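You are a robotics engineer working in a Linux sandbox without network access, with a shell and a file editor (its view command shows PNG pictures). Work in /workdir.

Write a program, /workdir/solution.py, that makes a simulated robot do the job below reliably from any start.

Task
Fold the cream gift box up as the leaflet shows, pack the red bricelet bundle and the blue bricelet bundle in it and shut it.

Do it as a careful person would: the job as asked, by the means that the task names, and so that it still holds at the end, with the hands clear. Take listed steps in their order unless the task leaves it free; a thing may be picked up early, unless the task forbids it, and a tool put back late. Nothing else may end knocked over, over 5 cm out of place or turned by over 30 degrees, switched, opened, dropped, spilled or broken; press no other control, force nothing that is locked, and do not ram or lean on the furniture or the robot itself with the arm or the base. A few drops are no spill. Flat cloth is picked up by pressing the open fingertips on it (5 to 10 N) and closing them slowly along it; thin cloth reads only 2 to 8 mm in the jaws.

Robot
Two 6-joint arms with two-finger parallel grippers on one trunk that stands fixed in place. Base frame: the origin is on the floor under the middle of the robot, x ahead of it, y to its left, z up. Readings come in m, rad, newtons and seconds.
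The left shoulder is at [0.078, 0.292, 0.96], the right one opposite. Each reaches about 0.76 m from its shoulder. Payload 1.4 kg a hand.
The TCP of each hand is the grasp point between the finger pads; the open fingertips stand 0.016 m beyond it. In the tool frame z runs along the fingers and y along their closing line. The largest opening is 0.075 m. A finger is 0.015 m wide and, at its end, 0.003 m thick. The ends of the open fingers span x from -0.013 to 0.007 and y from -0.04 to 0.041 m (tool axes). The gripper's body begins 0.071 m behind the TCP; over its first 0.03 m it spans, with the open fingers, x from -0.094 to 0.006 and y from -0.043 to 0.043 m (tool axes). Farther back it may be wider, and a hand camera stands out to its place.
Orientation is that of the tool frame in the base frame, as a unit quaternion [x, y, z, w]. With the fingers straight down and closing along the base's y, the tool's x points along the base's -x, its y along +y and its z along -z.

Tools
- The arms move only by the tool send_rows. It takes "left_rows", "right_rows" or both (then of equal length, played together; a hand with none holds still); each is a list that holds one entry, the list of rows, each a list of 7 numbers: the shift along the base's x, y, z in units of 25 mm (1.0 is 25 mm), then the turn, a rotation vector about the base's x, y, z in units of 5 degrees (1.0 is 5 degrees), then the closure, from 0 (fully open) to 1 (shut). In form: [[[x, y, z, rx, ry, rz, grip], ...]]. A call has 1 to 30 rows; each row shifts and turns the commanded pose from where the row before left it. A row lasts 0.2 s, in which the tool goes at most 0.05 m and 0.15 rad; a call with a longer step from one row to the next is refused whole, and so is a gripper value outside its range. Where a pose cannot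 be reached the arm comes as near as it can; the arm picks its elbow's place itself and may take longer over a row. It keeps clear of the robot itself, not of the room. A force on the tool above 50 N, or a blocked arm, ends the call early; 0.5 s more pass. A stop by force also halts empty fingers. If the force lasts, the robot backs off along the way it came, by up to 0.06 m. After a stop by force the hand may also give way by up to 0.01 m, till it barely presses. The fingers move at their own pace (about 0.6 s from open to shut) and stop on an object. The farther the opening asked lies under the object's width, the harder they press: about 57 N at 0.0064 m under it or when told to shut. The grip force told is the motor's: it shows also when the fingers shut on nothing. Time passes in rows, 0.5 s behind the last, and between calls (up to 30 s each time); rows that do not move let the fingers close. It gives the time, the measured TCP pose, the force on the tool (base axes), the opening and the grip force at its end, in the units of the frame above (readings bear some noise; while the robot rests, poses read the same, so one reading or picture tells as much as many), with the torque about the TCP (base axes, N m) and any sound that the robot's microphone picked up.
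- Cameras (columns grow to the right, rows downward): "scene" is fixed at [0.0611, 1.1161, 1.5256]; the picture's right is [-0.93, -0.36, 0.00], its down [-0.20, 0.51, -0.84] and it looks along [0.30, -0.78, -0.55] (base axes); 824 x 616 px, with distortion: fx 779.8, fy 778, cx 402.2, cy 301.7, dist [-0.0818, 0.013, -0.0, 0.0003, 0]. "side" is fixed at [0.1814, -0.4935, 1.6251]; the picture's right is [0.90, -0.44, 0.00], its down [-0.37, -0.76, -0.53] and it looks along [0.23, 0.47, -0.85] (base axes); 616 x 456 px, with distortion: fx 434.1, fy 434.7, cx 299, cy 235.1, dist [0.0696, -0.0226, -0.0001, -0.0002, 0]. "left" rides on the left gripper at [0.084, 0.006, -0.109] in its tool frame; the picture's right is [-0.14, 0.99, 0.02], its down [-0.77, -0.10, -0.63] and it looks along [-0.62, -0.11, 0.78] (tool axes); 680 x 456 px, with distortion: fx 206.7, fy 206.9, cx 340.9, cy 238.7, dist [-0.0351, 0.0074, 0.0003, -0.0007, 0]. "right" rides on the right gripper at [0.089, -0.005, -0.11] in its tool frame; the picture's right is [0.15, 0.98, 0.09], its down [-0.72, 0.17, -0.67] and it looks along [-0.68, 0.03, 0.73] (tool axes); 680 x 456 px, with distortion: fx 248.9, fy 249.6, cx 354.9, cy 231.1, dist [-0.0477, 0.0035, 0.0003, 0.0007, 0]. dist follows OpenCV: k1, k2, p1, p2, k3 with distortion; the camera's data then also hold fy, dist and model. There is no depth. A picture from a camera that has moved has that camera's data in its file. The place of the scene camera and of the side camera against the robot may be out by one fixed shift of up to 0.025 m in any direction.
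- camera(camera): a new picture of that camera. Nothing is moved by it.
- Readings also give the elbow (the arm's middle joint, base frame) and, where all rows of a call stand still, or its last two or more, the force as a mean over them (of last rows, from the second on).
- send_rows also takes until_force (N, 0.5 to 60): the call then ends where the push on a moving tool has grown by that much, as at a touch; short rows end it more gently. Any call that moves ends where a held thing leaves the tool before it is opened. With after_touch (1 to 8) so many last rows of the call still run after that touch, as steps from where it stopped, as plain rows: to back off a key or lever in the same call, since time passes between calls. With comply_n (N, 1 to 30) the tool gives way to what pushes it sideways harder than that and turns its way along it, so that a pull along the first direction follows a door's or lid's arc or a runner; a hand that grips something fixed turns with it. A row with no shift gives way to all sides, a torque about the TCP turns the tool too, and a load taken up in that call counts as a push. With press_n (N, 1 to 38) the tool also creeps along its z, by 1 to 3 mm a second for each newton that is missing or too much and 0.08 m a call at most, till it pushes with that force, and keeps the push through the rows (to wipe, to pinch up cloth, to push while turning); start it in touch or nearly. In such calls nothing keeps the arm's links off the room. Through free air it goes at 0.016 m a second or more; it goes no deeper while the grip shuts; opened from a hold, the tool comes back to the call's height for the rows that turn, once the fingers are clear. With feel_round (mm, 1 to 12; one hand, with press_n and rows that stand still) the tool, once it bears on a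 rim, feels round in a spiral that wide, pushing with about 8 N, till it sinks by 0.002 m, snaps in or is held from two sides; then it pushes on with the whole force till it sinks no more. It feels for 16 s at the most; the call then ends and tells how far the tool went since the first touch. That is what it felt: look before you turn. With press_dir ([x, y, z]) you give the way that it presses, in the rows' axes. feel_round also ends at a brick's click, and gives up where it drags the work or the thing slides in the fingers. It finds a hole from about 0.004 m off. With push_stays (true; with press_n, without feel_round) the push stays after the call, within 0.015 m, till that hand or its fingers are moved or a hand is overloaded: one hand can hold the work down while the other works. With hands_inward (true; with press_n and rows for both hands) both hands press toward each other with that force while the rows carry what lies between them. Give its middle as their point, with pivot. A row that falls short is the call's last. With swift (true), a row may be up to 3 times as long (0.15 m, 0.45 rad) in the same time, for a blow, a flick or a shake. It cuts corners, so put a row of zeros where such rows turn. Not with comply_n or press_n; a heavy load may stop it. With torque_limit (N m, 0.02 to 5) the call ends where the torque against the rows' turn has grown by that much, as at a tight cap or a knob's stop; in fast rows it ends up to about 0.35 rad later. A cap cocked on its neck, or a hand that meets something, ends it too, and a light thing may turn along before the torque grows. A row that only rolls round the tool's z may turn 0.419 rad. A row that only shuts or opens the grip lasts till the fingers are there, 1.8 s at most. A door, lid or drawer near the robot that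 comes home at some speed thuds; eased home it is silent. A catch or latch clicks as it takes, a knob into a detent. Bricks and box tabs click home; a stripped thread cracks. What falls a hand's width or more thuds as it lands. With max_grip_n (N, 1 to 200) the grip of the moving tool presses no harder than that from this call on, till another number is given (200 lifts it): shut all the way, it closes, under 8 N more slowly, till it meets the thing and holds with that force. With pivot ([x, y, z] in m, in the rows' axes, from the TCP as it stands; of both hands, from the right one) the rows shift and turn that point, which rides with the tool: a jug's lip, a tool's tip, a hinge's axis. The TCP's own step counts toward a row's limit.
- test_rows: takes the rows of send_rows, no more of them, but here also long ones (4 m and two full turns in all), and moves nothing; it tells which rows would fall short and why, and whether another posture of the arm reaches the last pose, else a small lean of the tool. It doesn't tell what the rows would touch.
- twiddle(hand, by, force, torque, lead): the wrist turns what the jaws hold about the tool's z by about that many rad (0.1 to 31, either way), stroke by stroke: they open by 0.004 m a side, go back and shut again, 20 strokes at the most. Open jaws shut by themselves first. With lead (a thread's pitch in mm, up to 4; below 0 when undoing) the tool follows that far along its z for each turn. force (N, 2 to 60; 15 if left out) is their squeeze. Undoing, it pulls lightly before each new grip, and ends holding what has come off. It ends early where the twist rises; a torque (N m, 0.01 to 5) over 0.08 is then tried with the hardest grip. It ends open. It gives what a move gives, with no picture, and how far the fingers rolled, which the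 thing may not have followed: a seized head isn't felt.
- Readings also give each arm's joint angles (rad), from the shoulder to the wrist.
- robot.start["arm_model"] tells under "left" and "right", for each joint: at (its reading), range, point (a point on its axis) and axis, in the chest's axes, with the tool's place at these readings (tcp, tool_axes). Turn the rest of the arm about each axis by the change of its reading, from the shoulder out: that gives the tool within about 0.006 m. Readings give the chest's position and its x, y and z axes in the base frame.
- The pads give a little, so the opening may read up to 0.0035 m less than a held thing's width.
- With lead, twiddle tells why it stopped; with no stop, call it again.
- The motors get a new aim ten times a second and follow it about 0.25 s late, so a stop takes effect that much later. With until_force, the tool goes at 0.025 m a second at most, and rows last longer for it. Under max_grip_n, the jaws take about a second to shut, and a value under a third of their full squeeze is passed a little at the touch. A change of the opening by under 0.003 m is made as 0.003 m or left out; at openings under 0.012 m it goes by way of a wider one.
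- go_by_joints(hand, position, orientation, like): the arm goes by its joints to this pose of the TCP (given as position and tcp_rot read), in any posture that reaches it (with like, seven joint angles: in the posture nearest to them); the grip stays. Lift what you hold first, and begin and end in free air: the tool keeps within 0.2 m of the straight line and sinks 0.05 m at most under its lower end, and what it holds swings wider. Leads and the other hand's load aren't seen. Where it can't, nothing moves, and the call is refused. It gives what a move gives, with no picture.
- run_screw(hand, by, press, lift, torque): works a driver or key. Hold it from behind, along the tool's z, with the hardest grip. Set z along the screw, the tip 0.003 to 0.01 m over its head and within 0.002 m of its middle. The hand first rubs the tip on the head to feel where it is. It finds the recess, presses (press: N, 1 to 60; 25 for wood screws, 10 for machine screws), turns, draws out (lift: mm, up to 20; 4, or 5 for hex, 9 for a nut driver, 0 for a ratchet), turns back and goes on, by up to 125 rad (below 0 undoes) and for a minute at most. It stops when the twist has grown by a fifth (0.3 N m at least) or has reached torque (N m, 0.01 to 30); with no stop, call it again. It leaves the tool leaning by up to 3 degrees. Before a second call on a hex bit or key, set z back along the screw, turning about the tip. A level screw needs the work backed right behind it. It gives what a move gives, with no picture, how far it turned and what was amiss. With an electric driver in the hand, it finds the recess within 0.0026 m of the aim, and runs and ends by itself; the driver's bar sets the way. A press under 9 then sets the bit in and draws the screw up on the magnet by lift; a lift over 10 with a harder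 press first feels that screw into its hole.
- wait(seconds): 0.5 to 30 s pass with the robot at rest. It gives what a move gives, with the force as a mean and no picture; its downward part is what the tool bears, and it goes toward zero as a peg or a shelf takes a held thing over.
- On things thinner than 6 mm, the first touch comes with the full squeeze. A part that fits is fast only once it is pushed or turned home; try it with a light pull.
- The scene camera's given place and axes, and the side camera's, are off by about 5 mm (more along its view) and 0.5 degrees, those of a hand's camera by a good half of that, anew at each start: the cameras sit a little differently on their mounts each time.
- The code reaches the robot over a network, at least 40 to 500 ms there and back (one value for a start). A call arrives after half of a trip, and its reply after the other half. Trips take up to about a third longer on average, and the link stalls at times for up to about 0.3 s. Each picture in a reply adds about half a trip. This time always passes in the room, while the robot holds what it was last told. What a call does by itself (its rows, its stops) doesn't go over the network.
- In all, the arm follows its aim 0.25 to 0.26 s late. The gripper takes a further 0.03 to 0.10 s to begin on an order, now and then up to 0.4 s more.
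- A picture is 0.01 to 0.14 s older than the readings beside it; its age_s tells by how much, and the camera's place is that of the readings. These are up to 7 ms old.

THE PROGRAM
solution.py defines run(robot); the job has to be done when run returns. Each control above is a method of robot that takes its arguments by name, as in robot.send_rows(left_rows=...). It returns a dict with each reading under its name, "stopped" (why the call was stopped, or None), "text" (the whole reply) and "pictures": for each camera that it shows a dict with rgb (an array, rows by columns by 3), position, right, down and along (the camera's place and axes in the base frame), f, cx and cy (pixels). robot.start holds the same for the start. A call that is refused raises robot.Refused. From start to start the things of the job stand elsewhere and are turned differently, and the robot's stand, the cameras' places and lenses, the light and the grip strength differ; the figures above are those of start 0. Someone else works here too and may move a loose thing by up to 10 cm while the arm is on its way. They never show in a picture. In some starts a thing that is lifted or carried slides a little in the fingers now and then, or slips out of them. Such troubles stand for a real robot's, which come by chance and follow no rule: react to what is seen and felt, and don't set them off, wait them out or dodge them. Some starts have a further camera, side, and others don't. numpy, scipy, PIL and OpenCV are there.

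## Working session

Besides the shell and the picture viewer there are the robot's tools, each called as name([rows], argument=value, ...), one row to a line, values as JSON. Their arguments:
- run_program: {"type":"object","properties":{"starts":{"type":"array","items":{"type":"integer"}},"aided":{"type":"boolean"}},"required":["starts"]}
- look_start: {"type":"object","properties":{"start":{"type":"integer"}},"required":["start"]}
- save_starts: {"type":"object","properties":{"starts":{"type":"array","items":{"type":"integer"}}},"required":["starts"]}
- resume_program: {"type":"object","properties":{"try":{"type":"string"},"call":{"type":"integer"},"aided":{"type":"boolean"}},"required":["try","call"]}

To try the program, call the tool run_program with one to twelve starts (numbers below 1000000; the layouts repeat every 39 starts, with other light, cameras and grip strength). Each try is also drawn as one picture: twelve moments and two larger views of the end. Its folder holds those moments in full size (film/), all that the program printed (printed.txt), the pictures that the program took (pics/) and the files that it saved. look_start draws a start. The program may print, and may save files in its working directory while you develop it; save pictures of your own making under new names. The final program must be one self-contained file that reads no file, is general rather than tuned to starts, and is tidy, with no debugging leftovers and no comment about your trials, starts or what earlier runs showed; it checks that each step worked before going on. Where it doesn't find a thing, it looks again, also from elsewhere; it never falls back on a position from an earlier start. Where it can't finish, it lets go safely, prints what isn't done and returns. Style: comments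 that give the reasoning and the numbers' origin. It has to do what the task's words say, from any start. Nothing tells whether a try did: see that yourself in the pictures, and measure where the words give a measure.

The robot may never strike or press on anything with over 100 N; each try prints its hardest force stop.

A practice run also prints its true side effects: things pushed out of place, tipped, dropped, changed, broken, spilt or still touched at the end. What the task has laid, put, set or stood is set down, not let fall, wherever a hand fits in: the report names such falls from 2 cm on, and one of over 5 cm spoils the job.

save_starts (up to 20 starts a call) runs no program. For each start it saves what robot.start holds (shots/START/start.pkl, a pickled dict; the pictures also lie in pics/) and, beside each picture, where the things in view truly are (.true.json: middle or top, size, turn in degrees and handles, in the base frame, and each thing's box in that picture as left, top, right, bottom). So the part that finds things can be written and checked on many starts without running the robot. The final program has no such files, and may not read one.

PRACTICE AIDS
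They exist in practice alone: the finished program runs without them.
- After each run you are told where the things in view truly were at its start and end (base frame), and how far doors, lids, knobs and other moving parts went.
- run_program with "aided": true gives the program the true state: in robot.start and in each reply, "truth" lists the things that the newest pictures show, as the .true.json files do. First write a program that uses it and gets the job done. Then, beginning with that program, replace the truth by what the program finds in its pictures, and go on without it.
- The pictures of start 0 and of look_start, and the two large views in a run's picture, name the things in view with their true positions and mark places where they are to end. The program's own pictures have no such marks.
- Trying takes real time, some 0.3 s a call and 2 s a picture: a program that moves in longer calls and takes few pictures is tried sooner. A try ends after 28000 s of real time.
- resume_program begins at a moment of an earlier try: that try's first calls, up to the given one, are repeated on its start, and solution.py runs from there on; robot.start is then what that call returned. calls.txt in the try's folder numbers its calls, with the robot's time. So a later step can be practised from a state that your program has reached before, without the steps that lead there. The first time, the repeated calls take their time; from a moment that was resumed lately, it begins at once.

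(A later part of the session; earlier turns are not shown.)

```bash
cd /workdir; ls; wc -l src/*.py; cat mk.sh; cat tmp/r.sh; cat dev/wrap.py dev/x2.py; diff -r src src_120
```

```text
__pycache__
dev
mk.sh
pics
runs
shots
solution.py
src
src_101
src_102
src_105
src_109
src_112
src_114
src_118
src_119
src_120
start0
tmp
   101 src/a_head.py
   342 src/b_arm.py
   188 src/c_box.py
   348 src/d_see.py
   142 src/e_table.py
   151 src/f_bench.py
   622 src/g_fold.py
   493 src/h_job.py
  2387 total
cat src/[a-y]_*.py dev/wrap.py dev/$1.py > solution.py && python3 tmp/lint.py
# sh tmp/r.sh RESUME LAST TRIES
R=$1; [ "$R" = None ] || R="'$R'"
sed -i "s/^USE_TRUTH=False; RESUME=[^;]*; LAST=[^;]*; TRIES=[^;]*;/USE_TRUTH=False; RESUME=$R; LAST=$2; TRIES=$3;/" /workdir/dev/x2.py; cd /workdir; sh mk.sh x2 | grep -v attr
import pickle, traceback, sys, os, time as _time
class Spy:
    """dev: logs every call"""
    def __init__(s,robot): s.r=robot; s.start=robot.start; s.Refused=robot.Refused; s.log=[('start',{},s.slim(robot.start))]; s.n=0; s.T={}; s.fresh=set(); s.note(robot.start)
    def slim(s,r): return {**r,'pictures':{k:{a:b for a,b in v.items() if a!='rgb'} for k,v in (r.get('pictures') or {}).items()}}
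    def note(s,r):
        if r.get('truth'): s.fresh=set(); s.B=[]
        for t in r.get('truth',[]):
            if 'bundle' in t['name']: s.B.append(t); continue
            if 'cream gift box' not in t['name']: continue
            k=t['name'].replace('cream gift box','').strip() or 'box'; s.T[k]=t; s.fresh.add(k)
    def __getattr__(s,name):
        def call(**kw):
            r=getattr(s.r,name)(**kw); s.n+=1; s.log.append((name,kw,s.slim(r))); s.note(r)
            if 'short by' in r['text']: print('   !!',[l[:6]+l[60:] for l in r['text'].split('\n') if 'short by' in l])
            if r.get('heard'): print('   HEARD',s.n,r['heard'])
            return r
        return call
def run(robot):
    global SPY
    SPY=Spy(robot)
    try: main(SPY)
    except Exception: print(traceback.format_exc(limit=-4)[-900:])
    finally: pickle.dump(SPY.log,open('log.pkl','wb'))
def snapshot(J):
    b=J.box
    return dict(hands=[{k:tuple(v) if k=='sent' else v for k,v in vars(h).items() if k not in('rig','arm')} for h in J.rig.hands],fixed=J.rig.fixed_cameras,clicks=J.rig.clicks,size=b.pattern.size,box={k:getattr(b,k) for k in('centre','yaw','way','folds')},table=vars(J.table),bundles={k:tuple(v) for k,v in J.bundles.items()},g=J.g,clarity=J.clarity)
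def restore(J,d):
    for h,x in zip(J.rig.hands,d['hands']): vars(h).update(x); h.sent=Pose(*h.sent[:2],h.jaws); h.twist=NONE
    J.rig.fixed_cameras,J.rig.clicks,J.g=d['fixed'],d['clicks'],d['g']
    J.box=Box(Pattern(*d['size']),NONE,0); vars(J.box).update(d['box']); J.hands=[BoxHand(h,J.box) for h in J.rig.hands[::-J.box.way]]
    J.clarity=d.get('clarity',.35); J.table=Table.__new__(Table); vars(J.table).update(d['table']); J.bundles={k:Bundle(*v) for k,v in d['bundles'].items()}
import copy
USE_TRUTH=False; RESUME='120_start51'; LAST=3; TRIES=1; SNAP={}
TR=open('trace.txt','w'); SEEN={}; LOOKS=[]; J=None
_print=print
def print(*a,**k):
    _print(*a,**k)
    if 'file' not in k: _print('  >>',*a,file=TR,flush=True)
def ints(v): return ','.join(str(int(round(x))) for x in np.ravel(v))
def tname(k):
    if isinstance(k,tuple): return ('left ' if k[1]*J.box.way<0 else 'right ')+{'wall':'side','wing':'lid wing'}.get(k[0],k[0])
    return {'front':'front wall','rim':'wall top','inner':'inner wall','back':'back wall','flap':'lid flap'}.get(k,k)
def short(k): return (('n' if k[1]<0 else 'f')+{'wall':'W','wing':'G','front ear':'FE','back ear':'BE'}[k[0]]) if isinstance(k,tuple) else k
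def tfolds(): return {k:SPY.T[tname(k)]['now'] for k in J.box.folds if tname(k) in SPY.T}
def mine(p): return J.g[0]+yawed(J.g[1])@(np.array(p)-J.g[2])
def tpose():
    b=SPY.T['box']; return mine([*b['centre'][:2],J.g[2][2]]),J.box.yaw+wrapped(b['yaw']+J.g[1]-J.box.yaw,180)
def NOTE(tag,*vals):
    t=f'#{SPY.n} {tag} '+' '.join(ints(v) if np.ndim(v) else v if isinstance(v,str) else f'{v:.3g}' for v in vals)
    if SPY.T and J.g:
        f={k:v for k,v in tfolds().items() if abs(v-SEEN.get(k,0))>2}; SEEN.update(f); c,y=tpose()
        t+=' | '+' '.join(f'{short(k)}={v:.0f}' for k,v in f.items())+f" | d{ints(J.box.from_base(c)[:2]*1000)},{y-J.box.yaw:.0f}"+(f" t{SPY.T['box']['tilt']}" if SPY.T['box']['tilt'] else '')
    if tag!='look': t+=' | '+' '.join(ints(h.tip*1000) for h in J.hands)
    print(t,file=TR,flush=True)
    if tag in SNAP: [cv2.imwrite(f'snap_{tag}{SPY.n}_{c}.png',SPY.r.camera(camera=c)['pictures'][c]['rgb'][...,::-1]) for c in SNAP[tag]]
class DevJob(Job):
    def look(s,*creases):
        b=s.box; rec=dict(n=SPY.n,centre=b.centre,yaw=b.yaw,folds=dict(b.folds),creases=creases); q=0; V=None
        try: V=Job.look(s,*creases); q=s.clarity
        except Setback:
            if not(USE_TRUTH and SPY.T): raise
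        finally:
            LOOKS.append(rec); ks=dict.fromkeys(k for c in creases for k in c)
            NOTE('look',f'q{q:.2f}',[*b.centre[:2]*1000,b.yaw],*[f'{short(k)}~{b.folds[k]:.0f}' for k in ks])
            if SPY.T: rec.update(tf=tfolds(),tp=tpose())
        if USE_TRUTH and SPY.T:
            b.folds.update(tfolds()); c,y=tpose()
            if norm(c-b.centre)>.005 or abs(y-b.yaw)>2: b.centre,b.yaw=c,y
        return V
    def survey(s):
        if RESUME:
            robot=SPY; fs=[pickle.load(open(f'/workdir/runs/{RESUME}/{f}','rb')) for f in os.listdir(f'/workdir/runs/{RESUME}') if f.startswith('state')]
            d=min(fs,key=lambda d:abs(d['time']-robot.start['time'])); SPY.n=d['n']; s.first=d['index']; SPY.T={**d['T'],**SPY.T} if SPY.T else {}
            restore(s,d); return True
        s.first=0; s.g=None; Job.survey(s); b=s.box
        if SPY.T:
            t=SPY.T['box']; v=np.subtract(SPY.T['lid']['centre'],t['centre']); s.g=(b.centre.copy(),wrapped(b.yaw-heading(v)+90,180),np.array([*t['centre'][:2],t['foot_top_z'][0]]))
            NOTE('survey',b.pattern.size*1000,np.array(t['size'][:2])*1000,*[min(([*(mine(t['centre'])-x.centre)[:2]*1000,wrapped(t['yaw']+J.g[1]-heading(x.along),180)] for t in SPY.B),key=norm) for x in s.bundles.values()])
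        return True
    def list_steps(s):
        S=Job.list_steps(s); F=S[0].act.func.__self__
        for x in S[:s.first]:
            for c in x.creases[:1]: F.felt[list(c)[0]]=F.felt[list(c)[-1]]=1
        return [x._replace(done=lambda:True) if i<s.first else x for i,x in enumerate(S)]
    def do_step(s,P,i,again):
        if i>=LAST or again>=TRIES: raise SystemExit(f'STOP at {i}')
        if not again:
            pickle.dump(dict(snapshot(s),time=s.rig.reply['time'],n=SPY.n,index=i,T=SPY.T),open(f'state{i}.pkl','wb'))
            print(f'== {i} {P.steps[i].name} #{SPY.n}',file=TR)
        return Job.do_step(s,P,i,again)
def main(robot):
    global J
    J=DevJob(robot); J.g=None
    try: u=J.work(); J.stand_back(); SEEN.clear(); NOTE('end'); print('UNDONE',u[0]) if u else print('ALL DONE')
    except SystemExit as e: print(e)
    finally: pickle.dump(LOOKS,open('looks.pkl','wb'))
diff -r src/g_fold.py src_120/g_fold.py
238,239c238,239
<         """Twist a side wall upright by its front ear, with a fresh grip halfway."""
<         worker, holder = self.hands
---
>         """Twist a side wall upright by its front ear."""
>         worker = self.hands[TRAY]
244,246c244
<         # Slowly: the swivel takes large turns of elbow and wrist, and a lagging wrist drags the blank round.
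<         worker.move(To(*pose(40, 45, 15), twist=NONE, rows=5), To(jaws=0.008, rows=1), To(rows=3),
<                     *(To(*pose(40, 45, swivel), rows=1) for swivel in span(15, 55, 1.5)), To(rows=3),
---
>         worker.move(To(*pose(40, 45, 15), twist=NONE, rows=3), To(jaws=0.008, rows=2), To(*pose(40, 45, 55), rows=8),
258,261c256
<         # The wall springs back with a jolt, which would add to a hard push of the other hand.
<         self.together({worker: [To(*pose(82, -3, 55), twist=NONE, rows=7), To(jaws=0.03, rows=3),
<                                 To(*pose(82, -3, 55, 0.04))],
<                        holder: [To(push=-UP * 10)]})
---
>         worker.move(To(*pose(82, -3, 55), twist=NONE), To(jaws=0.03, rows=3), To(*pose(82, -3, 55, 0.04)))
diff -r src/h_job.py src_120/h_job.py
380d379
<             self.rig.relax()
381a381
>                 self.rig.relax()
```

```bash
cd /workdir; cat src/a_head.py src/b_arm.py
```

```text
"""Fold the cream gift box, pack the two bricelet bundles in it and shut it."""
import re
from contextlib import suppress
from functools import partial
from itertools import product
from typing import NamedTuple

import cv2
import numpy as np
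from scipy.spatial.transform import Rotation

AHEAD, LEFT, UP = np.eye(3)
NONE = np.zeros(3)


class Setback(Exception):
    """A step did not go as meant; it may be tried again after a new look."""


class OutOfReach(Setback):
    """The robot would not take a hand all the way."""


# --------------------------------------------------------------------------------------
# Geometry. Lengths are in metres, forces in newtons, angles in degrees unless noted.
# --------------------------------------------------------------------------------------

def sin(degrees):
    return np.sin(np.radians(degrees))


def cos(degrees):
    return np.cos(np.radians(degrees))


def norm(vectors):
    return np.linalg.norm(vectors, axis=-1)


def unit(vectors):
    return vectors / np.maximum(norm(vectors), 1e-12)[..., None]


def dot(a, b):
    return np.sum(a * b, axis=-1)


def level(vector):
    return vector * (1 - UP)


def heading(vector):
    return np.degrees(np.arctan2(vector[1], vector[0]))


def wrapped(degrees, period=360):
    return (degrees + period / 2) % period - period / 2


def from_rotvec(radians):
    return Rotation.from_rotvec(radians).as_matrix()


def to_rotvec(matrix):
    return Rotation.from_matrix(matrix).as_rotvec()


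def yawed(degrees):
    return from_rotvec(np.multiply.outer(np.radians(degrees), UP))


def tipped(lean):
    """The turn that leans the vertical along `lean`, by that vector's length in degrees."""
    return from_rotvec(np.radians(np.cross(UP, lean)))


def stance(camera, lean=NONE):
    """Tool axes with the fingers down, the camera on the side `camera`, the wrist leaning."""
    x = unit(level(camera))
    return tipped(lean) @ np.column_stack([x, np.cross(x, UP), -UP])


def span(first, last, step):
    """Even steps from first to last, both included, of at most `step`."""
    return np.linspace(first, last, int(np.ceil(abs(last - first) / step)) + 1)


def fit(residuals, guess, spread, noise, start=None, rounds=3):
    """Robust least squares, held to `guess` within `spread`; gives values and covariance."""
    values = np.array(guess if start is None else start, float)
    spread = np.asarray(spread, float)
    for _ in range(rounds):
        misses = residuals(values)
        slopes = np.array([(residuals(values + nudge) - misses) / nudge.sum()
                           for nudge in np.diag(spread * 1e-3)])
        weighted = slopes / (noise**2 + misses**2 / 4)
        covariance = np.linalg.inv(weighted @ slopes.T + np.diag(spread**-2))
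        values = values - covariance @ (weighted @ misses + (values - guess) / spread**2)
    return values, covariance


# --------------------------------------------------------------------------------------
# The arms
# --------------------------------------------------------------------------------------

# Sizes, joint ranges (rad) and the crook of the forearm (rad) are those of the arm model.
SHOULDER = np.array([0.06, 0.3, 0.96])
SHOULDER_PLATE = np.array([[-0.08, -0.45, 0.81], [0.18, 0.45, 0.91]])  # corners, 15 mm to spare
SHOULDER_LINK, UPPER_ARM, FOREARM, WRIST_LINK = 0.02, 0.264, 0.2522, 0.074
CROOK = 0.24
WRIST_TO_TCP = np.array([0.044, 0.0, 0.166])
CAMERA_ON_TOOL = np.array([0.09, 0.0, -0.115])
BODY_ON_TOOL = np.array([-0.04, 0.0, -0.08])
# The corners of the gripper's body and of the wrist, from the fingertips.
HAND_CORNERS = np.array(list(product([-0.085], [-0.043, 0.043], [-0.087, -0.2])))
FINGERTIP = 0.016
WIDE = 0.075
GENTLE_STRIDE = 0.012  # a row this long changes a push by about 2 N
# How far the aim may lead the tool (m, rad); a tenth more, and the robot takes the arm for blocked.
MOST_LEAD = np.array([0.225, 0.62])
# 0.02 rad inside the stops; the elbow stays 0.18 rad short of straight, where it is singular.
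JOINT_MIN = np.array([-2.56, -1.515, CROOK + 0.18, -1.515, 0.055, -2.04])
JOINT_MAX = np.array([3.0, 2.04, 3.03, 1.515, 3.085, 2.04])
# Room that a pose should leave to these stops (rad), for pushes and for the arm's errors.
JOINT_ROOM = np.array([0.2, 0.2, 0.6, 0.3, 0.3, 0.25])
# Each joint is a spring (N m/rad) that trails its aim by its friction (rad), and its
# weight holds it a little to one side (rad). So a push is had by aiming beyond the place.
JOINT_SPRING = np.array([80.0, 80.0, 80.0, 10.0, 10.0, 10.0])
JOINT_FRICTION = np.array([0.005, 0.014, 0.012, 0.007, 0.007, 0.006])
JOINT_SAG = np.array([-0.001, 0.0, -0.007, 0.006, 0.0, -0.003])


class Arm:
    """Kinematics of one arm; `side` is +1 for the left one and -1 for the right one."""

    def __init__(self, side):
        self.shoulder = SHOULDER * [1, side, 1]
        self.sense = np.array([-side, 1, 1, 1, -side, -side])

    def joints(self, tcp, axes):
        """Joint angles (rad), elbow up, for one pose or a stack of poses."""
        x, z = axes[..., 0], axes[..., 2]
        wrist = tcp - axes @ WRIST_TO_TCP - self.shoulder
        out = unit(level(wrist))
        pitch = np.arctan2(dot(z, out), z[..., 2]) % (2 * np.pi)
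        far = norm(level(wrist)) - SHOULDER_LINK - WRIST_LINK * np.sin(pitch)
        high = wrist[..., 2] - WRIST_LINK * np.cos(pitch)
        cosine = (far**2 + high**2 - UPPER_ARM**2 - FOREARM**2) / (2 * UPPER_ARM * FOREARM)
        bend = np.arccos(np.clip(cosine, -1, 1))
        lift = np.arctan2(far, high) - np.arctan2(
            FOREARM * np.sin(bend), UPPER_ARM + FOREARM * np.cos(bend))
        unrolled = out * np.cos(pitch)[..., None] - UP * np.sin(pitch)[..., None]
        sense = self.sense[0]
        return np.stack([
            sense * np.arctan2(wrist[..., 1], wrist[..., 0]),
            lift,
            bend + CROOK,
            pitch - lift - bend - CROOK,
            np.pi / 2 - sense * np.arcsin(dot(z, np.cross(UP, out))),
            sense * np.arctan2(dot(np.cross(unrolled, x), z), dot(unrolled, x))], axis=-1)

    def chain(self, joints):
        """A point on each joint's axis, and the axis."""
        out = from_rotvec(UP * joints[0] * self.sense[0]) @ AHEAD
        across = np.cross(UP, out)
        pitch = joints[1:4].sum()
        upper, fore, wrist, unrolled = (
            out * np.sin(angle) + UP * np.cos(angle)
            for angle in (joints[1], joints[1] + joints[2] - CROOK, pitch, pitch + np.pi / 2))
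        along = wrist * np.sin(joints[4]) + across * np.cos(joints[4]) * self.sense[4]
        points = np.cumsum([self.shoulder, SHOULDER_LINK * out, UPPER_ARM * upper,
                            FOREARM * fore, WRIST_LINK * wrist, NONE], axis=0)
        return points, np.array([UP, across, across, across, unrolled, along]) * self.sense[:, None]

    def pose(self, joints):
        points, axes = self.chain(joints)
        z = axes[5] * self.sense[5]
        x = from_rotvec(axes[5] * joints[5]) @ axes[4] * self.sense[4]
        tool = np.column_stack([x, np.cross(z, x), z])
        return points[5] + tool @ WRIST_TO_TCP, tool

    def jacobian(self, joints, point):
        points, axes = self.chain(joints)
        return np.vstack([np.cross(axes, point - points).T, axes.T])


class To(NamedTuple):
    """A waypoint of a hand. What is left out stays as it is; To(rows=n) is a pause."""
    tip: np.ndarray = None      # place of the leading fingertip
    axes: np.ndarray = None     # tool axes
    jaws: float = None          # opening
    push: np.ndarray = None     # force that the tip is to exert
    twist: np.ndarray = None    # torque that the hand is to exert
    rows: int = 0               # rows of 0.2 s to take; 0 leaves it to the speed
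    over: float = None          # go up to this height, across, and down, instead of straight
    finger: np.ndarray = None   # from now on the tip on this side leads; NONE: the middle


class Pose(NamedTuple):
    """What a hand is told, as the robot reckons it."""
    tcp: np.ndarray
    axes: np.ndarray
    jaws: float


class Hand:
    """One hand, steered by the true place of a fingertip and the force it is to exert."""

    def __init__(self, rig, name, side):
        self.rig, self.name, self.arm = rig, name, Arm(side)
        self.outward = LEFT * side
        self.flaws = np.zeros(12)   # errors of the joints' zeros, of the arm's place and turn
        self.mount = np.zeros(6)    # shift and turn of the camera on its bracket
        self.finger = 0             # the leading tip: -1 or +1 along the tool's y, 0 between
        self.jaws = self.opening
        self.sent = self.take_stock()  # the pose that the robot aims at

    def take_stock(self):
        """Mean the hand to be where it is, without any push. Gives that pose."""
        self.tcp, self.axes = self.corrected(*self.reading())
        self.push = self.twist = NONE
        self.joints, self.trailing = self.arm.joints(*self.reading()), np.zeros(6)
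        return Pose(*self.reading(), self.jaws)

    def reading(self):
        reply = self.rig.reply
        return (np.array(reply[self.name + "_position"], float),
                Rotation.from_quat(reply[self.name + "_tcp_rot"]).as_matrix())

    def error(self, tcp, axes):
        error = self.arm.jacobian(self.arm.joints(tcp, axes), tcp) @ self.flaws[:6] + self.flaws[6:]
        return error[:3], from_rotvec(error[3:])

    def corrected(self, tcp, axes):
        shift, turn = self.error(tcp, axes)
        return tcp + shift, turn @ axes

    def uncorrected(self, tcp, axes):
        guess = tcp, axes
        for _ in range(2):
            shift, turn = self.error(*guess)
            guess = tcp - shift, turn.T @ axes
        return guess

    def lead(self, jaws):
        """The leading fingertip in the tool frame."""
        return np.array([0.0, self.finger * jaws / 2, FINGERTIP])

    @property
    def tip(self):
        """Where the leading fingertip has got to."""
        tcp, axes = self.corrected(*self.reading())
        return tcp + axes @ self.lead(self.jaws)

    @property
    def aim(self):
        """Where the leading fingertip was last sent."""
        return self.tcp + self.axes @ self.lead(self.jaws)

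    @property
    def opening(self):
        return self.rig.reply[self.name + "_gripper_width"]

    def command(self, tip, axes, jaws, push, twist):
        """The pose to ask of the robot so that the tip comes to this place with this push."""
        lead = self.lead(jaws)
        self.tcp, self.axes, self.jaws = tip - axes @ lead, axes, jaws
        self.push, self.twist = push, twist
        tcp, axes = self.uncorrected(self.tcp, axes)
        tip = tcp + axes @ lead
        # High up or far out, wrist or elbow near their stops: lean toward the shoulder instead.
        for _ in range(40):
            joints = self.arm.joints(tip - axes @ lead, axes)
            excess = max(joints[3] - JOINT_MAX[3] + 0.025, JOINT_MIN[2] + 0.08 - joints[2])
            if excess < 0.002:
                break
            axes = from_rotvec(-self.arm.chain(joints)[1][1] * min(0.4 * excess, 0.03)) @ axes
        # Friction changes sides within 0.012 rad of a joint's turning back.
        self.trailing = np.clip(self.trailing + (joints - self.joints) / 0.006, -1, 1)
        self.joints = joints
        jacobian = self.arm.jacobian(joints, tip)
        winding = jacobian.T @ np.r_[push, twist] / JOINT_SPRING
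        winding /= max(1, *norm((jacobian @ winding).reshape(2, 3)) / MOST_LEAD)
        aims = joints + JOINT_FRICTION * self.trailing + JOINT_SAG + winding
        return Pose(*self.arm.pose(np.clip(aims, JOINT_MIN, JOINT_MAX)), jaws)

    def track(self, way, speed):
        """The pose for each row along these waypoints."""
        poses = []
        for point in way:
            if point.finger is not None:
                axes = self.axes if point.axes is None else point.axes
                self.finger = np.sign(axes[:, 1] @ point.finger)
            if point.over is not None:
                poses += self.track(self.detour(point), speed)
                continue
            start = To(self.aim, self.axes, self.jaws, self.push, self.twist)
            goal = To(*(old if new is None else new for old, new in zip(start, point)))
            shift, turn = goal.tip - start.tip, to_rotvec(goal.axes @ start.axes.T)
            # A push grows by 2 N a row at most, so that the soft arm does not overshoot.
            rows = point.rows or int(np.ceil(max(
                1, norm(shift) / (0.2 * speed), norm(turn) / min(0.12, 2 * speed),
                norm(goal.push - start.push) / 2)))
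            for part in np.arange(1, rows + 1) / rows:
                blend = [old + (new - old) * part for old, new in zip(start[2:5], goal[2:5])]
                poses.append(self.command(start.tip + shift * part, from_rotvec(turn * part) @ start.axes, *blend))
        return poses

    def detour(self, goal):
        here = level(self.aim) + UP * max(goal.over, self.aim[2])
        there = level(goal.tip) + UP * max(goal.over, goal.tip[2])
        way = [To(here, push=NONE, twist=NONE)]
        # The shorter way round may lead through the wrist's stop: go by the middle of its range.
        if abs(self.arm.joints(there, goal.axes)[5] - self.joints[5]) > 2.2:
            middle = (here + there) / 2
            way.append(To(middle, stance(self.arm.shoulder - middle)))
        return way + [To(there, goal.axes, goal.jaws), To(goal.tip)]

    def move(self, *way, **options):
        self.rig.move({self: way}, **options)

    def strain(self, tips, axes):
        """For a stack of poses: 0 where the arm has room to spare, over 1 where it has none."""
        tcp = tips - axes[..., 2] * FINGERTIP
        middle = np.unravel_index(norm(level(tcp) - AHEAD * 0.35 - self.outward * 0.15).argmin(),
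                                  tcp.shape[:-1])
        axes = np.broadcast_to(axes, tcp.shape + (3,))
        shift, turn = self.error(tcp[middle], axes[middle])
        tcp, axes = tcp - shift, turn.T @ axes
        joints = self.arm.joints(tcp, axes)
        room = np.minimum(joints - JOINT_MIN, JOINT_MAX - joints)
        wrist, *parts = (tcp + axes @ part for part in (-WRIST_TO_TCP, BODY_ON_TOOL, CAMERA_ON_TOOL,
                                                        (BODY_ON_TOOL + CAMERA_ON_TOOL) / 2))
        body, camera, bracket = (norm(level(part - np.clip(part, *SHOULDER_PLATE))) for part in parts)
        cramped = np.maximum(0, 1 - np.min([body - 0.055, camera - 0.02, bracket - 0.02], axis=0) / 0.04)
        # Once the elbow is straight, only the wrist's distance tells how far out of reach it is.
        stretched = np.maximum(0, norm(level(wrist - self.arm.shoulder)) - 0.5) * (room[..., 2] < 0) / 0.03
        return np.sum(np.maximum(0, 1 - room / JOINT_ROOM)**2, axis=-1) + cramped**2 + stretched

    def balls(self):
        """Centres and radii of balls that cover the arm, to tell what it hides in a picture."""
        tcp, axes = self.corrected(*self.reading())
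        links = self.arm.chain(self.arm.joints(tcp, axes))[0]
        half = self.opening / 2
        rods = [([0, s * (half + 0.002), 0.012], [-0.012, s * (half + 0.013), -0.05], 0.007, 0.02)
                for s in (-1, 1)]                                               # fingers
        rods += [([-0.04, -0.03, -0.08], [-0.04, 0.03, -0.08], 0.042, 0.042),   # their slide
                 ([-0.044, 0, -0.09], [-0.044, 0, -0.2], 0.05, 0.05),           # motor and wrist
                 ([0, 0, -0.12], CAMERA_ON_TOOL, 0.014, 0.024)]                 # camera
        rods = [(tcp + axes @ a, tcp + axes @ b, *radii) for a, b, *radii in rods]
        rods += [(a, b, 0.06, 0.06) for a, b in zip(links[1:4], links[2:5])]
        return np.vstack([np.linspace(np.r_[a, ra], np.r_[b, rb], 8) for a, b, ra, rb in rods])


class Rig:
    """Both hands and the link to the robot."""

    def __init__(self, robot):
        self.robot, self.reply = robot, robot.start
        self.hands = [Hand(self, "left", 1), Hand(self, "right", -1)]
        self.fixed_cameras = {}  # true place and axes of those that have been gauged
        self.clicks = 0
        self.in_step = True      # whether the robot aims exactly where the hands think it does

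    def move(self, ways, speed=0.1, **options):
        """Lead one hand or both, together, along their waypoints."""
        tracks = {hand: hand.track(way, speed) for hand, way in ways.items()}
        self.play([{hand: track[min(row, len(track) - 1)] for hand, track in tracks.items()}
                   for row in range(max(map(len, tracks.values())))], **options)

    def deploy(self, goals):
        """Send each hand to a waypoint; the one that goes farther outward first, to make room."""
        for hand in sorted(goals, key=lambda hand: (hand.aim - goals[hand].tip) @ hand.outward):
            hand.move(goals[hand], speed=0.18)

    def play(self, goals, stride=0.048, patience=2, **options):
        """Send rows through these poses. A row is at most `stride` long, and three times that in rad."""
        while goals:
            rows, passed = {hand: [] for hand in goals[0]}, []
            while goals and len(passed) < 30:
                steps = {hand: (pose.tcp - hand.sent.tcp, to_rotvec(pose.axes @ hand.sent.axes.T))
                         for hand, pose in goals[0].items()}
                part = stride / max(stride, *(max(norm(shift), norm(turn) / 3) for shift, turn in steps.values()))
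                for hand, (shift, turn) in steps.items():
                    hand.sent = Pose(hand.sent.tcp + part * shift, from_rotvec(part * turn) @ hand.sent.axes,
                                     goals[0][hand].jaws)
                    rows[hand].append(np.r_[part * shift / 0.025, part * np.degrees(turn) / 5,
                                            np.clip(1 - hand.sent.jaws / WIDE, 0, 1)].tolist())
                passed.append({hand: hand.sent for hand in steps})
                goals = goals[1:] if part == 1 else goals
            before = {hand: hand.reading() for hand in self.hands}
            self.reply = self.robot.send_rows(**{hand.name + "_rows": [own] for hand, own in rows.items()}, **options)
            self.clicks += str(self.reply.get("heard")).count("click")
            trouble = self.reply["stopped"] or "".join(re.findall(r".*short by.*", self.reply["text"]))
            if not trouble:
                continue
            row = min(map(int, re.findall(r"row (\d+)", trouble)), default=len(passed))
            meant = {hand: passed[row - 1].get(hand, hand.sent) for hand in self.hands}
            self.in_step = False
            for hand in self.hands:
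                # A stop puts both aims where the hands then are, and a hand that pressed springs back.
                stopped_at = before[hand] if norm(hand.push) > 17 else hand.reading()
                hand.sent = Pose(*stopped_at, hand.jaws) if self.reply["stopped"] else meant[hand]
            # The robot may take a push that is meant for a blocked arm, and card that gives
            # way between the jaws for a dropped load. Then the move goes on.
            if not (patience and re.search("blocked|left the tool", trouble)
                    and any(norm(hand.push) > 3 for hand in rows)):
                raise Setback(trouble) if self.reply["stopped"] else OutOfReach(trouble)
            patience -= 1
            NOTE("fix", "resume")
            self.play([meant], GENTLE_STRIDE, patience)
            goals = passed[row:] + goals

    def relax(self):
        """Take off all pushes where the tips have got to."""
        self.play([{hand: hand.take_stock() for hand in self.hands}], GENTLE_STRIDE)

    def free_hands(self, height):
        """Let go and rise. The jaws open fully first, since springy card would cling to them."""
        with suppress(Setback, self.robot.Refused):
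            self.relax()
            self.move({hand: [To(jaws=WIDE if hand.opening > 0.001 else 0.0, rows=5), To(rows=3)]
                       for hand in self.hands})
        # Hands that are too close to each other to rise have to part as well.
        for apart in (0, 0.03, 0.05):
            with suppress(Setback, self.robot.Refused):
                self.move({hand: [To(level(hand.aim) + hand.outward * apart + UP * max(height, hand.aim[2]), rows=12)]
                           for hand in self.hands}, max_grip_n=200)
                return self.regain_step()

    def regain_step(self):
        """In free air: make sure of the robot's aims again. A move by joints sets them anew."""
        for hand in self.hands:
            if not self.in_step or norm(hand.tip - hand.aim) > 0.008:
                NOTE("fix", "step", norm(hand.tip - hand.aim) * 1000)
                tcp, axes = hand.reading()
                self.reply = self.robot.go_by_joints(
                    hand=hand.name, position=(tcp + hand.outward * 0.02).tolist(),
                    orientation=Rotation.from_matrix(axes).as_quat().tolist(),
                    like=self.reply[hand.name + "_joint angles"])
                hand.sent = hand.take_stock()
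        self.in_step = True
```

```bash
cd /workdir; sed -n 1,330p src/g_fold.py
```

```text
# --------------------------------------------------------------------------------------
# The folds. All places and directions here are in the frame of the box.
# --------------------------------------------------------------------------------------

X, Y = AHEAD, LEFT
SPRING_BACK = 0.58        # let go, a crease keeps this much of the angle at which it was held
EARS = ("front ear", "back ear")
END = {TRAY: -Y, LID: Y}  # each hand leans toward its own end, away from the other hand


def at(x, y, z=0.0):
    return np.array([x, y, z])


def holding(role, lean=41, inward=8):
    """The gripper's body, which stands out opposite the camera, turns away from the other hand."""
    return stance(-END[role] * 0.3 - X, END[role] * lean - X * inward)


def astride(lean):
    """The jaws open along y, and the wrist leans along y by this angle."""
    return tipped(Y * lean) @ stance(-X, -X * 6)


def scooping(out, side, lean):
    """The flat pad of the outer finger faces a panel's edge, undercutting it by 8 degrees.

    The pad's lower corner goes first, so that the finger cannot ride up over the edge.
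    """
    return from_rotvec(np.radians(0.3 * lean) * np.cross(out, side)) @ tipped(out * 8) @ stance(side, side * lean)


class Crease(NamedTuple):
    """A crease seen along its line; angles count from the flat panel upward."""
    hinge: np.ndarray
    out: np.ndarray

    def ray(self, angle):
        return self.out * cos(angle) + UP * sin(angle)

    def at(self, radius, angle):
        return self.hinge + radius * self.ray(angle)

    def radius(self, point):
        return np.hypot((point - self.hinge) @ UP, (point - self.hinge) @ self.out)

    def angle(self, point):
        return 90 - heading([(point - self.hinge) @ UP, (point - self.hinge) @ self.out])


class PanelJob(NamedTuple):
    """A panel, and how the hands stand to fold it."""
    name: object
    role: int              # the hand that folds it
    crease: Crease
    height: float          # from the crease to the panel's edge
    axes: np.ndarray
    held: np.ndarray       # where the other hand holds the blank down
    holding: np.ndarray

    def start(self, angle=0):
        """Where the finger comes down beside the panel."""
        return self.crease.at(self.height * cos(angle) + 0.015, 0)


class Folds:
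    """The hands' moves for each fold.

    A fresh crease gives at about 0.25 N m, which is 5 N at a wall's edge, and is soft after
    that. As it springs back, a wall that is to stand upright has to be bent to 155 degrees or
    more, and held there for two seconds. Each move leaves the folds that it expects in the
    model of the box, for the next look to check.
    """

    def __init__(self, bench):
        self.rig, self.box, self.hands = bench.rig, bench.box, bench.hands
        self.width, self.depth, self.height = self.box.pattern.size
        self.lid_start = self.depth / 2 + self.height
        self.lid_width, self.lid_length = self.width - 0.0088, self.depth - 0.01
        self.lid_end = self.lid_start + self.lid_length
        self.flap, self.ear_length = self.height - 0.009, 0.36 * self.width
        self.front = Crease(at(-0.008, -self.depth / 2, CARD / 2), -Y)
        self.back = Crease(at(-0.008, self.depth / 2), Y)
        self.lid_hinge = Crease(self.back.at(self.height, 90), Y)
        self.rim = at(-0.008, (RIM - self.depth) / 2, self.height)
        self.felt = dict.fromkeys(self.box.folds, 0)  # how often each crease was felt to go all the way
        self.started = set()                          # the walls and wings that were twisted off the table

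    def together(self, ways, **options):
        self.rig.move({own.hand: map(own.to_base, way) for own, way in ways.items()}, **options)

    def approach(self, goals):
        """Bring the hands over all walls to these waypoints."""
        self.rig.deploy({own.hand: own.to_base(goal._replace(over=goal.over or HIGH))
                         for own, goal in goals.items()})

    @staticmethod
    def above(place, axes):
        """The shut fingers, ready to press on a place."""
        return To(place + UP * 0.015, axes, 0.0, finger=NONE)

    @staticmethod
    def hold(hand, place, force):
        hand.move(To(place - UP * 0.002), To(push=-UP * force), speed=0.03)

    def withdraw(self):
        """Take the push off gently where the tips have got to, and go straight up."""
        self.together({hand: [To(hand.tip, push=NONE, rows=7),
                              To(level(hand.tip) + UP * max(HIGH, hand.tip[2]))] for hand in self.hands})

    @staticmethod
    def check_pinch(hand, thickness=CARD):
        """The pads give by a millimetre or so; card that is held askew reads thicker."""
        if not 0.25 * thickness < hand.opening < thickness + 0.003:
            raise Setback(f"the jaws closed to {hand.opening * 1000:.1f} mm")

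    @staticmethod
    def touch_down(worker, crease):
        """Set the finger on the table. Gives the crease at the table's height as it was felt."""
        worker.move(To(level(worker.aim) - UP * 0.004, rows=5), To(push=-UP * 4.5, rows=3))
        NOTE("down")
        if worker.tip[2] > BUNDLE_HEIGHT / 2:
            raise Setback("something lies under the finger")
        return Crease(level(crease.hinge) + UP * worker.tip[2], crease.out)

    @staticmethod
    def crank(worker, crease, radius, goal, steady=NONE):
        """Push a panel round to an angle, always square to where the finger has got to.

        A further push drags the finger along the panel to its radius; a steady one may take it 8 mm beyond.
        """
        force, angle, slack = 3.0, crease.angle(worker.tip), 0.008 * steady.any()
        for _ in range(20):
            if angle >= goal:
                return
            beyond = crease.radius(worker.tip) - radius
            drag = crease.ray(angle) * np.clip(500 * (np.clip(beyond, 0, slack) - beyond), -4, 4)
            worker.move(To(crease.at(radius, angle + 15), push=crease.ray(angle + 100) * force + drag + steady, rows=3))
            NOTE("crank", angle, force, beyond * 1000)
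            before, angle = angle, crease.angle(worker.tip)
            if angle - before < 6:
                force = min(force + 1.5, 14)

    def fold_over(self, job, moment):
        """Bend a panel that stands off the table all the way over, and press it down with this moment."""
        worker, holder = self.hands[job.role], self.hands[1 - job.role]
        height, raised = job.height, min(self.box.folds[job.name], 40)
        # The outer finger goes before the panel's edge, while the inner one spans the panel.
        self.approach({worker: To(job.start(raised) + UP * 0.012, job.axes, height + 0.02, finger=job.crease.out),
                       holder: self.above(job.held, job.holding)})
        self.hold(holder, job.held, 24)
        crease = self.touch_down(worker, job.crease)
        # The edge now stands off the table and meets the pad 16 mm up; it rolls on the pad
        # till the fingertip lies against the panel.
        radius, lower, first = height - 0.014, 0.016 * crease.ray(82), max(raised, 20)
        self.together({worker: [To(crease.at(height, first) - lower + crease.out * 0.017, push=NONE, rows=3),
                                To(crease.at(height, first) - lower, push=-crease.out * 6, rows=6)]
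                       + [To(crease.at(height, angle) - lower, rows=1,
                             jaws=np.interp(angle, [first, 70], [height + 0.02, 0.04]),
                             push=crease.ray(angle + 90) * 4 - crease.ray(angle) * 6 * cos(angle))
                          for angle in span(first + 2, 82, 5)],
                       holder: [To(rows=3), To(push=crease.out * 4 - UP * 24, rows=6)]})
        self.crank(worker, crease, radius, 135)
        lever = crease.radius(worker.tip)
        force = moment * (1 + 0.2 * self.felt[job.name]) / min(lever, radius)
        worker.move(To(crease.at(radius, 164), push=crease.ray(254) * min(force, 30)), To(rows=14))
        NOTE("pressed", crease.angle(worker.tip), lever / height)
        # With the panel under it, the finger stays some degrees over the floor.
        if 135 <= crease.angle(worker.tip) < 178 and lever < 1.2 * height:
            self.felt[job.name] += 1
            self.box.folds[job.name] = SPRING_BACK * crease.angle(worker.tip)
        self.together({worker: [To(worker.tip, push=NONE)]
                       + [To(crease.at(radius, angle)) for angle in span(125, 70, 25)]
                       + [To(crease.at(height + 0.015, 75))],
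                       holder: [To(push=-UP * 14, rows=5)]}, speed=0.05)
        self.withdraw()

    def side_job(self, name, role, hinge, height, held):
        """The hands stand one behind the other, so their wrists lean apart and away from each other."""
        side = name[1]
        return PanelJob(name, role, Crease(hinge, side * X), height, scooping(side * X, END[role], 24),
                        held, holding(1 - role, inward=8 if side == FAR else -4))

    def wall_job(self, side):
        return self.side_job(("wall", side), TRAY, at(side * self.width / 2, -0.012), self.height,
                             at(-side * (self.width / 2 - 0.035), 0.02))

    def wing_job(self, side):
        return self.side_job(("wing", side), LID, at(side * self.lid_width / 2, self.lid_end - 0.06), self.flap,
                             at(-side * (self.width / 2 - 0.04), self.lid_end - 0.085))

    def front_ear(self, side):
        return Crease(at(side * (self.width + self.height - 0.006) / 2, CARD - self.depth / 2), -Y)

    def ear_end_pose(self, side, wall, ear, swivel, out=0.0):
        """Tip and axes that pinch a front ear's end when its wall and it are raised by these angles.

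        The hand is swivelled outward round its pads, which keeps its body and camera off the table.
        """
        hinge, turn = at(side * self.width / 2, 0), tipped(-side * wall * X)
        axes = turn @ from_rotvec(np.radians(side * swivel) * self.front.ray(ear + 90)) @ astride(ear - 90)
        pads = hinge + turn @ (self.front_ear(side).at(self.ear_length - 0.012, ear) - hinge)
        return pads + axes[:, 2] * (0.01 - out), axes

    def flat_holder(self, side):
        return at(side * (self.width / 2 - 0.05), 0.02), stance(Y, Y * 37)

    def pinch_ear(self, side):
        """Scoop a front ear up, so that it stays 14 mm off the table, and take it by its end.

        Its short crease gives at 1.5 N: the pad's lower corner pushes on the edge and lifts it by friction.
        """
        worker, holder = self.hands
        ear, length, floor = self.front_ear(side), self.ear_length, self.flat_holder(side)
        start, under = ear.at(length + 0.015, 0) + UP * 0.012, ear.at(length - 0.022, 6)
        tip, axes = self.ear_end_pose(side, 0, 45, 15)
        flat = self.box.folds["front ear", side] < 10
        self.approach({worker: To(start, astride(-8) if flat else axes, WIDE, finger=-Y), holder: self.above(*floor)})
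        self.hold(holder, floor[0], 22)
        if flat:
            felt = self.touch_down(worker, ear)
            # With less than 4 N on the table, the joints' friction might float the finger over the edge.
            self.together({worker: [To(felt.at(length - 0.002, 0), push=Y * 3 - UP * 4.5, rows=8),
                                    To(push=Y * 9 - UP * 4, rows=6), To(push=Y * 8, rows=4)],
                           holder: [To(rows=8), To(push=-Y * 4 - UP * 22, rows=6)]})
            worker.move(*(To(felt.at(length - 0.002, angle), push=ear.ray(angle + 90) - ear.ray(angle) * 8, rows=1)
                          for angle in span(0, 40, 2)))
            NOTE("scoop", felt.angle(worker.tip), felt.radius(worker.tip) / length)
            self.together({worker: [To(worker.tip, push=NONE, rows=5), To(level(start) + UP * worker.tip[2])],
                           holder: [To(push=-UP * 22, rows=5)]})
        worker.move(To(level(start) + UP * under[2], axes, 0.05))
        NOTE("before")
        worker.move(To(under, push=Y - UP), To(tip, axes, 0.0, NONE, rows=6), To(rows=2), speed=0.05)
        NOTE("pinch", worker.opening * 1000)
        self.check_pinch(worker)

    def start_wall(self, side):
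        """Twist a side wall upright by its front ear, with a fresh grip halfway."""
        worker, holder = self.hands
        pose, twist = partial(self.ear_end_pose, side), -side * 0.25 * Y
        self.pinch_ear(side)
        worker.move(*(To(*pose(wall, 45, 15), twist=twist, rows=1) for wall in span(0, 51, 3)), To(rows=4))
        NOTE("twist", worker.opening * 1000)
        # Slowly: the swivel takes large turns of elbow and wrist, and a lagging wrist drags the blank round.
        worker.move(To(*pose(40, 45, 15), twist=NONE, rows=5), To(jaws=0.008, rows=1), To(rows=3),
                    *(To(*pose(40, 45, swivel), rows=1) for swivel in span(15, 55, 1.5)), To(rows=3),
                    To(jaws=0.0, rows=3), To(rows=1))
        NOTE("swivel", worker.opening * 1000)
        self.check_pinch(worker)
        # An ear that stayed bent inward would prop the wall up later, so it is turned back.
        worker.move(*(To(*pose(wall, np.interp(wall, [45, 85], [45, 10]), 55), twist=twist / 2, rows=1)
                      for wall in span(40, 85, 3)),
                    *(To(*pose(85, ear, 55), rows=1) for ear in span(5, -32, 5)), To(rows=8))
        NOTE("back", worker.opening * 1000)
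        self.check_pinch(worker)
        self.started.add(("wall", side))
        self.box.folds.update({("wall", side): SPRING_BACK * 82, ("front ear", side): 0})
        # The wall springs back with a jolt, which would add to a hard push of the other hand.
        self.together({worker: [To(*pose(82, -3, 55), twist=NONE, rows=7), To(jaws=0.03, rows=3),
                                To(*pose(82, -3, 55, 0.04))],
                       holder: [To(push=-UP * 10)]})
        NOTE("left")
        self.withdraw()

    def side_wall(self, job):
        # From 135 degrees on the ears lie on the blank and have to be bent back, which they stay
        # by some 42 degrees: hence the large moment.
        self.fold_over(job, 0.75)
        self.box.folds.update({(ear, job.name[1]): -42 for ear in EARS})

    def ear_pose(self, side, end, angle, radius=None):
        """Tip and axes that pinch an ear from above when it is turned in by this angle."""
        along = end * Y * cos(angle) - side * X * sin(angle)
        corner = at(side * self.width / 2, end * (self.depth / 2 - CARD), self.height - 0.0195)
        # At a far ear the fingers' wider side faces the corner, where it would jam.
        return corner + along * (radius or (0.047 if side == FAR else 0.04)), stance(side * along)

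    def ear_holder(self):
        return at(0, self.lid_start + 0.08), holding(LID, 26)

    def ear(self, side, end):
        worker, holder = self.hands
        name = "back ear" if end > 0 else "front ear", side
        now = self.box.folds[name]
        # The wrist cannot turn as far back as the ear may stand, so the wide jaws gather it in
        # from anywhere between -48 and 25 degrees.
        first, middle = (10, -29) if now < 20 else (now, now)
        around, axes = self.ear_pose(side, end, middle, 0.033)[0], self.ear_pose(side, end, first)[1]
        self.approach({worker: To(around + UP * 0.04, axes, 0.07 if now < 20 else 0.045, finger=NONE),
                       holder: self.above(*self.ear_holder())})
        self.hold(holder, self.ear_holder()[0], 18)
        worker.move(To(around), To(*self.ear_pose(side, end, first, 0.033), 0.025, rows=5),
                    To(*self.ear_pose(side, end, first), rows=2), To(jaws=0.0, rows=3), speed=0.06)
        self.check_pinch(worker)
        worker.move(*(To(*self.ear_pose(side, end, angle), twist=UP * 0.07 * side * end, rows=1)
                      for angle in span(first, 165, 7)), To(rows=10))
        NOTE("twist")
        self.check_pinch(worker)
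        self.felt[name] += 1
        self.box.folds[name] = SPRING_BACK * 160
        worker.move(*(To(*self.ear_pose(side, end, angle), twist=NONE, rows=1) for angle in span(165, 98, 7)),
                    To(jaws=0.02, rows=3))
        self.withdraw()

    def front_grips(self):
        """Where the lid's hand lifts the near wall, and where it then holds the floor.

        That is 56 mm clear of the back ears, unless the other hand needs the room.
        """
        return ((at(-self.width / 2, 0.01, self.height - 0.02), stance(Y, Y * 15)),
                (at(0, max(self.depth / 2 - 0.056, 0.114 - self.depth / 2)), stance(Y, Y * 37)))

    def bend_front(self):
        """Raise front and inner wall as one, and bend the inner wall over the ears.

        This long panel would buckle if it were scooped, so the box is tilted to get under it.
        """
        worker, holder = self.hands
        front, length = self.front, 2 * self.height + 0.005
        (wall, pinching), floor = self.front_grips()
        self.approach({holder: To(wall + UP * 0.04, pinching, 0.045, finger=NONE),
                       worker: To(front.at(length + 0.025, 0) + UP * 0.008, astride(-45), 0.034, finger=-Y)})
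        holder.move(To(wall), To(jaws=0.0, rows=4), To(wall + UP * 0.02, tipped(Y * 3) @ pinching, rows=4),
                    speed=0.06)
        NOTE("tilt", holder.opening * 1000)
        worker.move(To(front.at(length - 0.016, 0) + UP * 0.005), speed=0.05)
        holder.move(To(wall + UP * 0.008), To(jaws=0.03, rows=4), To(wall + UP * 0.055), speed=0.06)
        self.approach({holder: self.above(*floor)})
        self.hold(holder, floor[0], 22)
        worker.move(*(To(front.at(length - 0.022, angle), astride(np.interp(angle, [30, 88], [-45, -5])),
```

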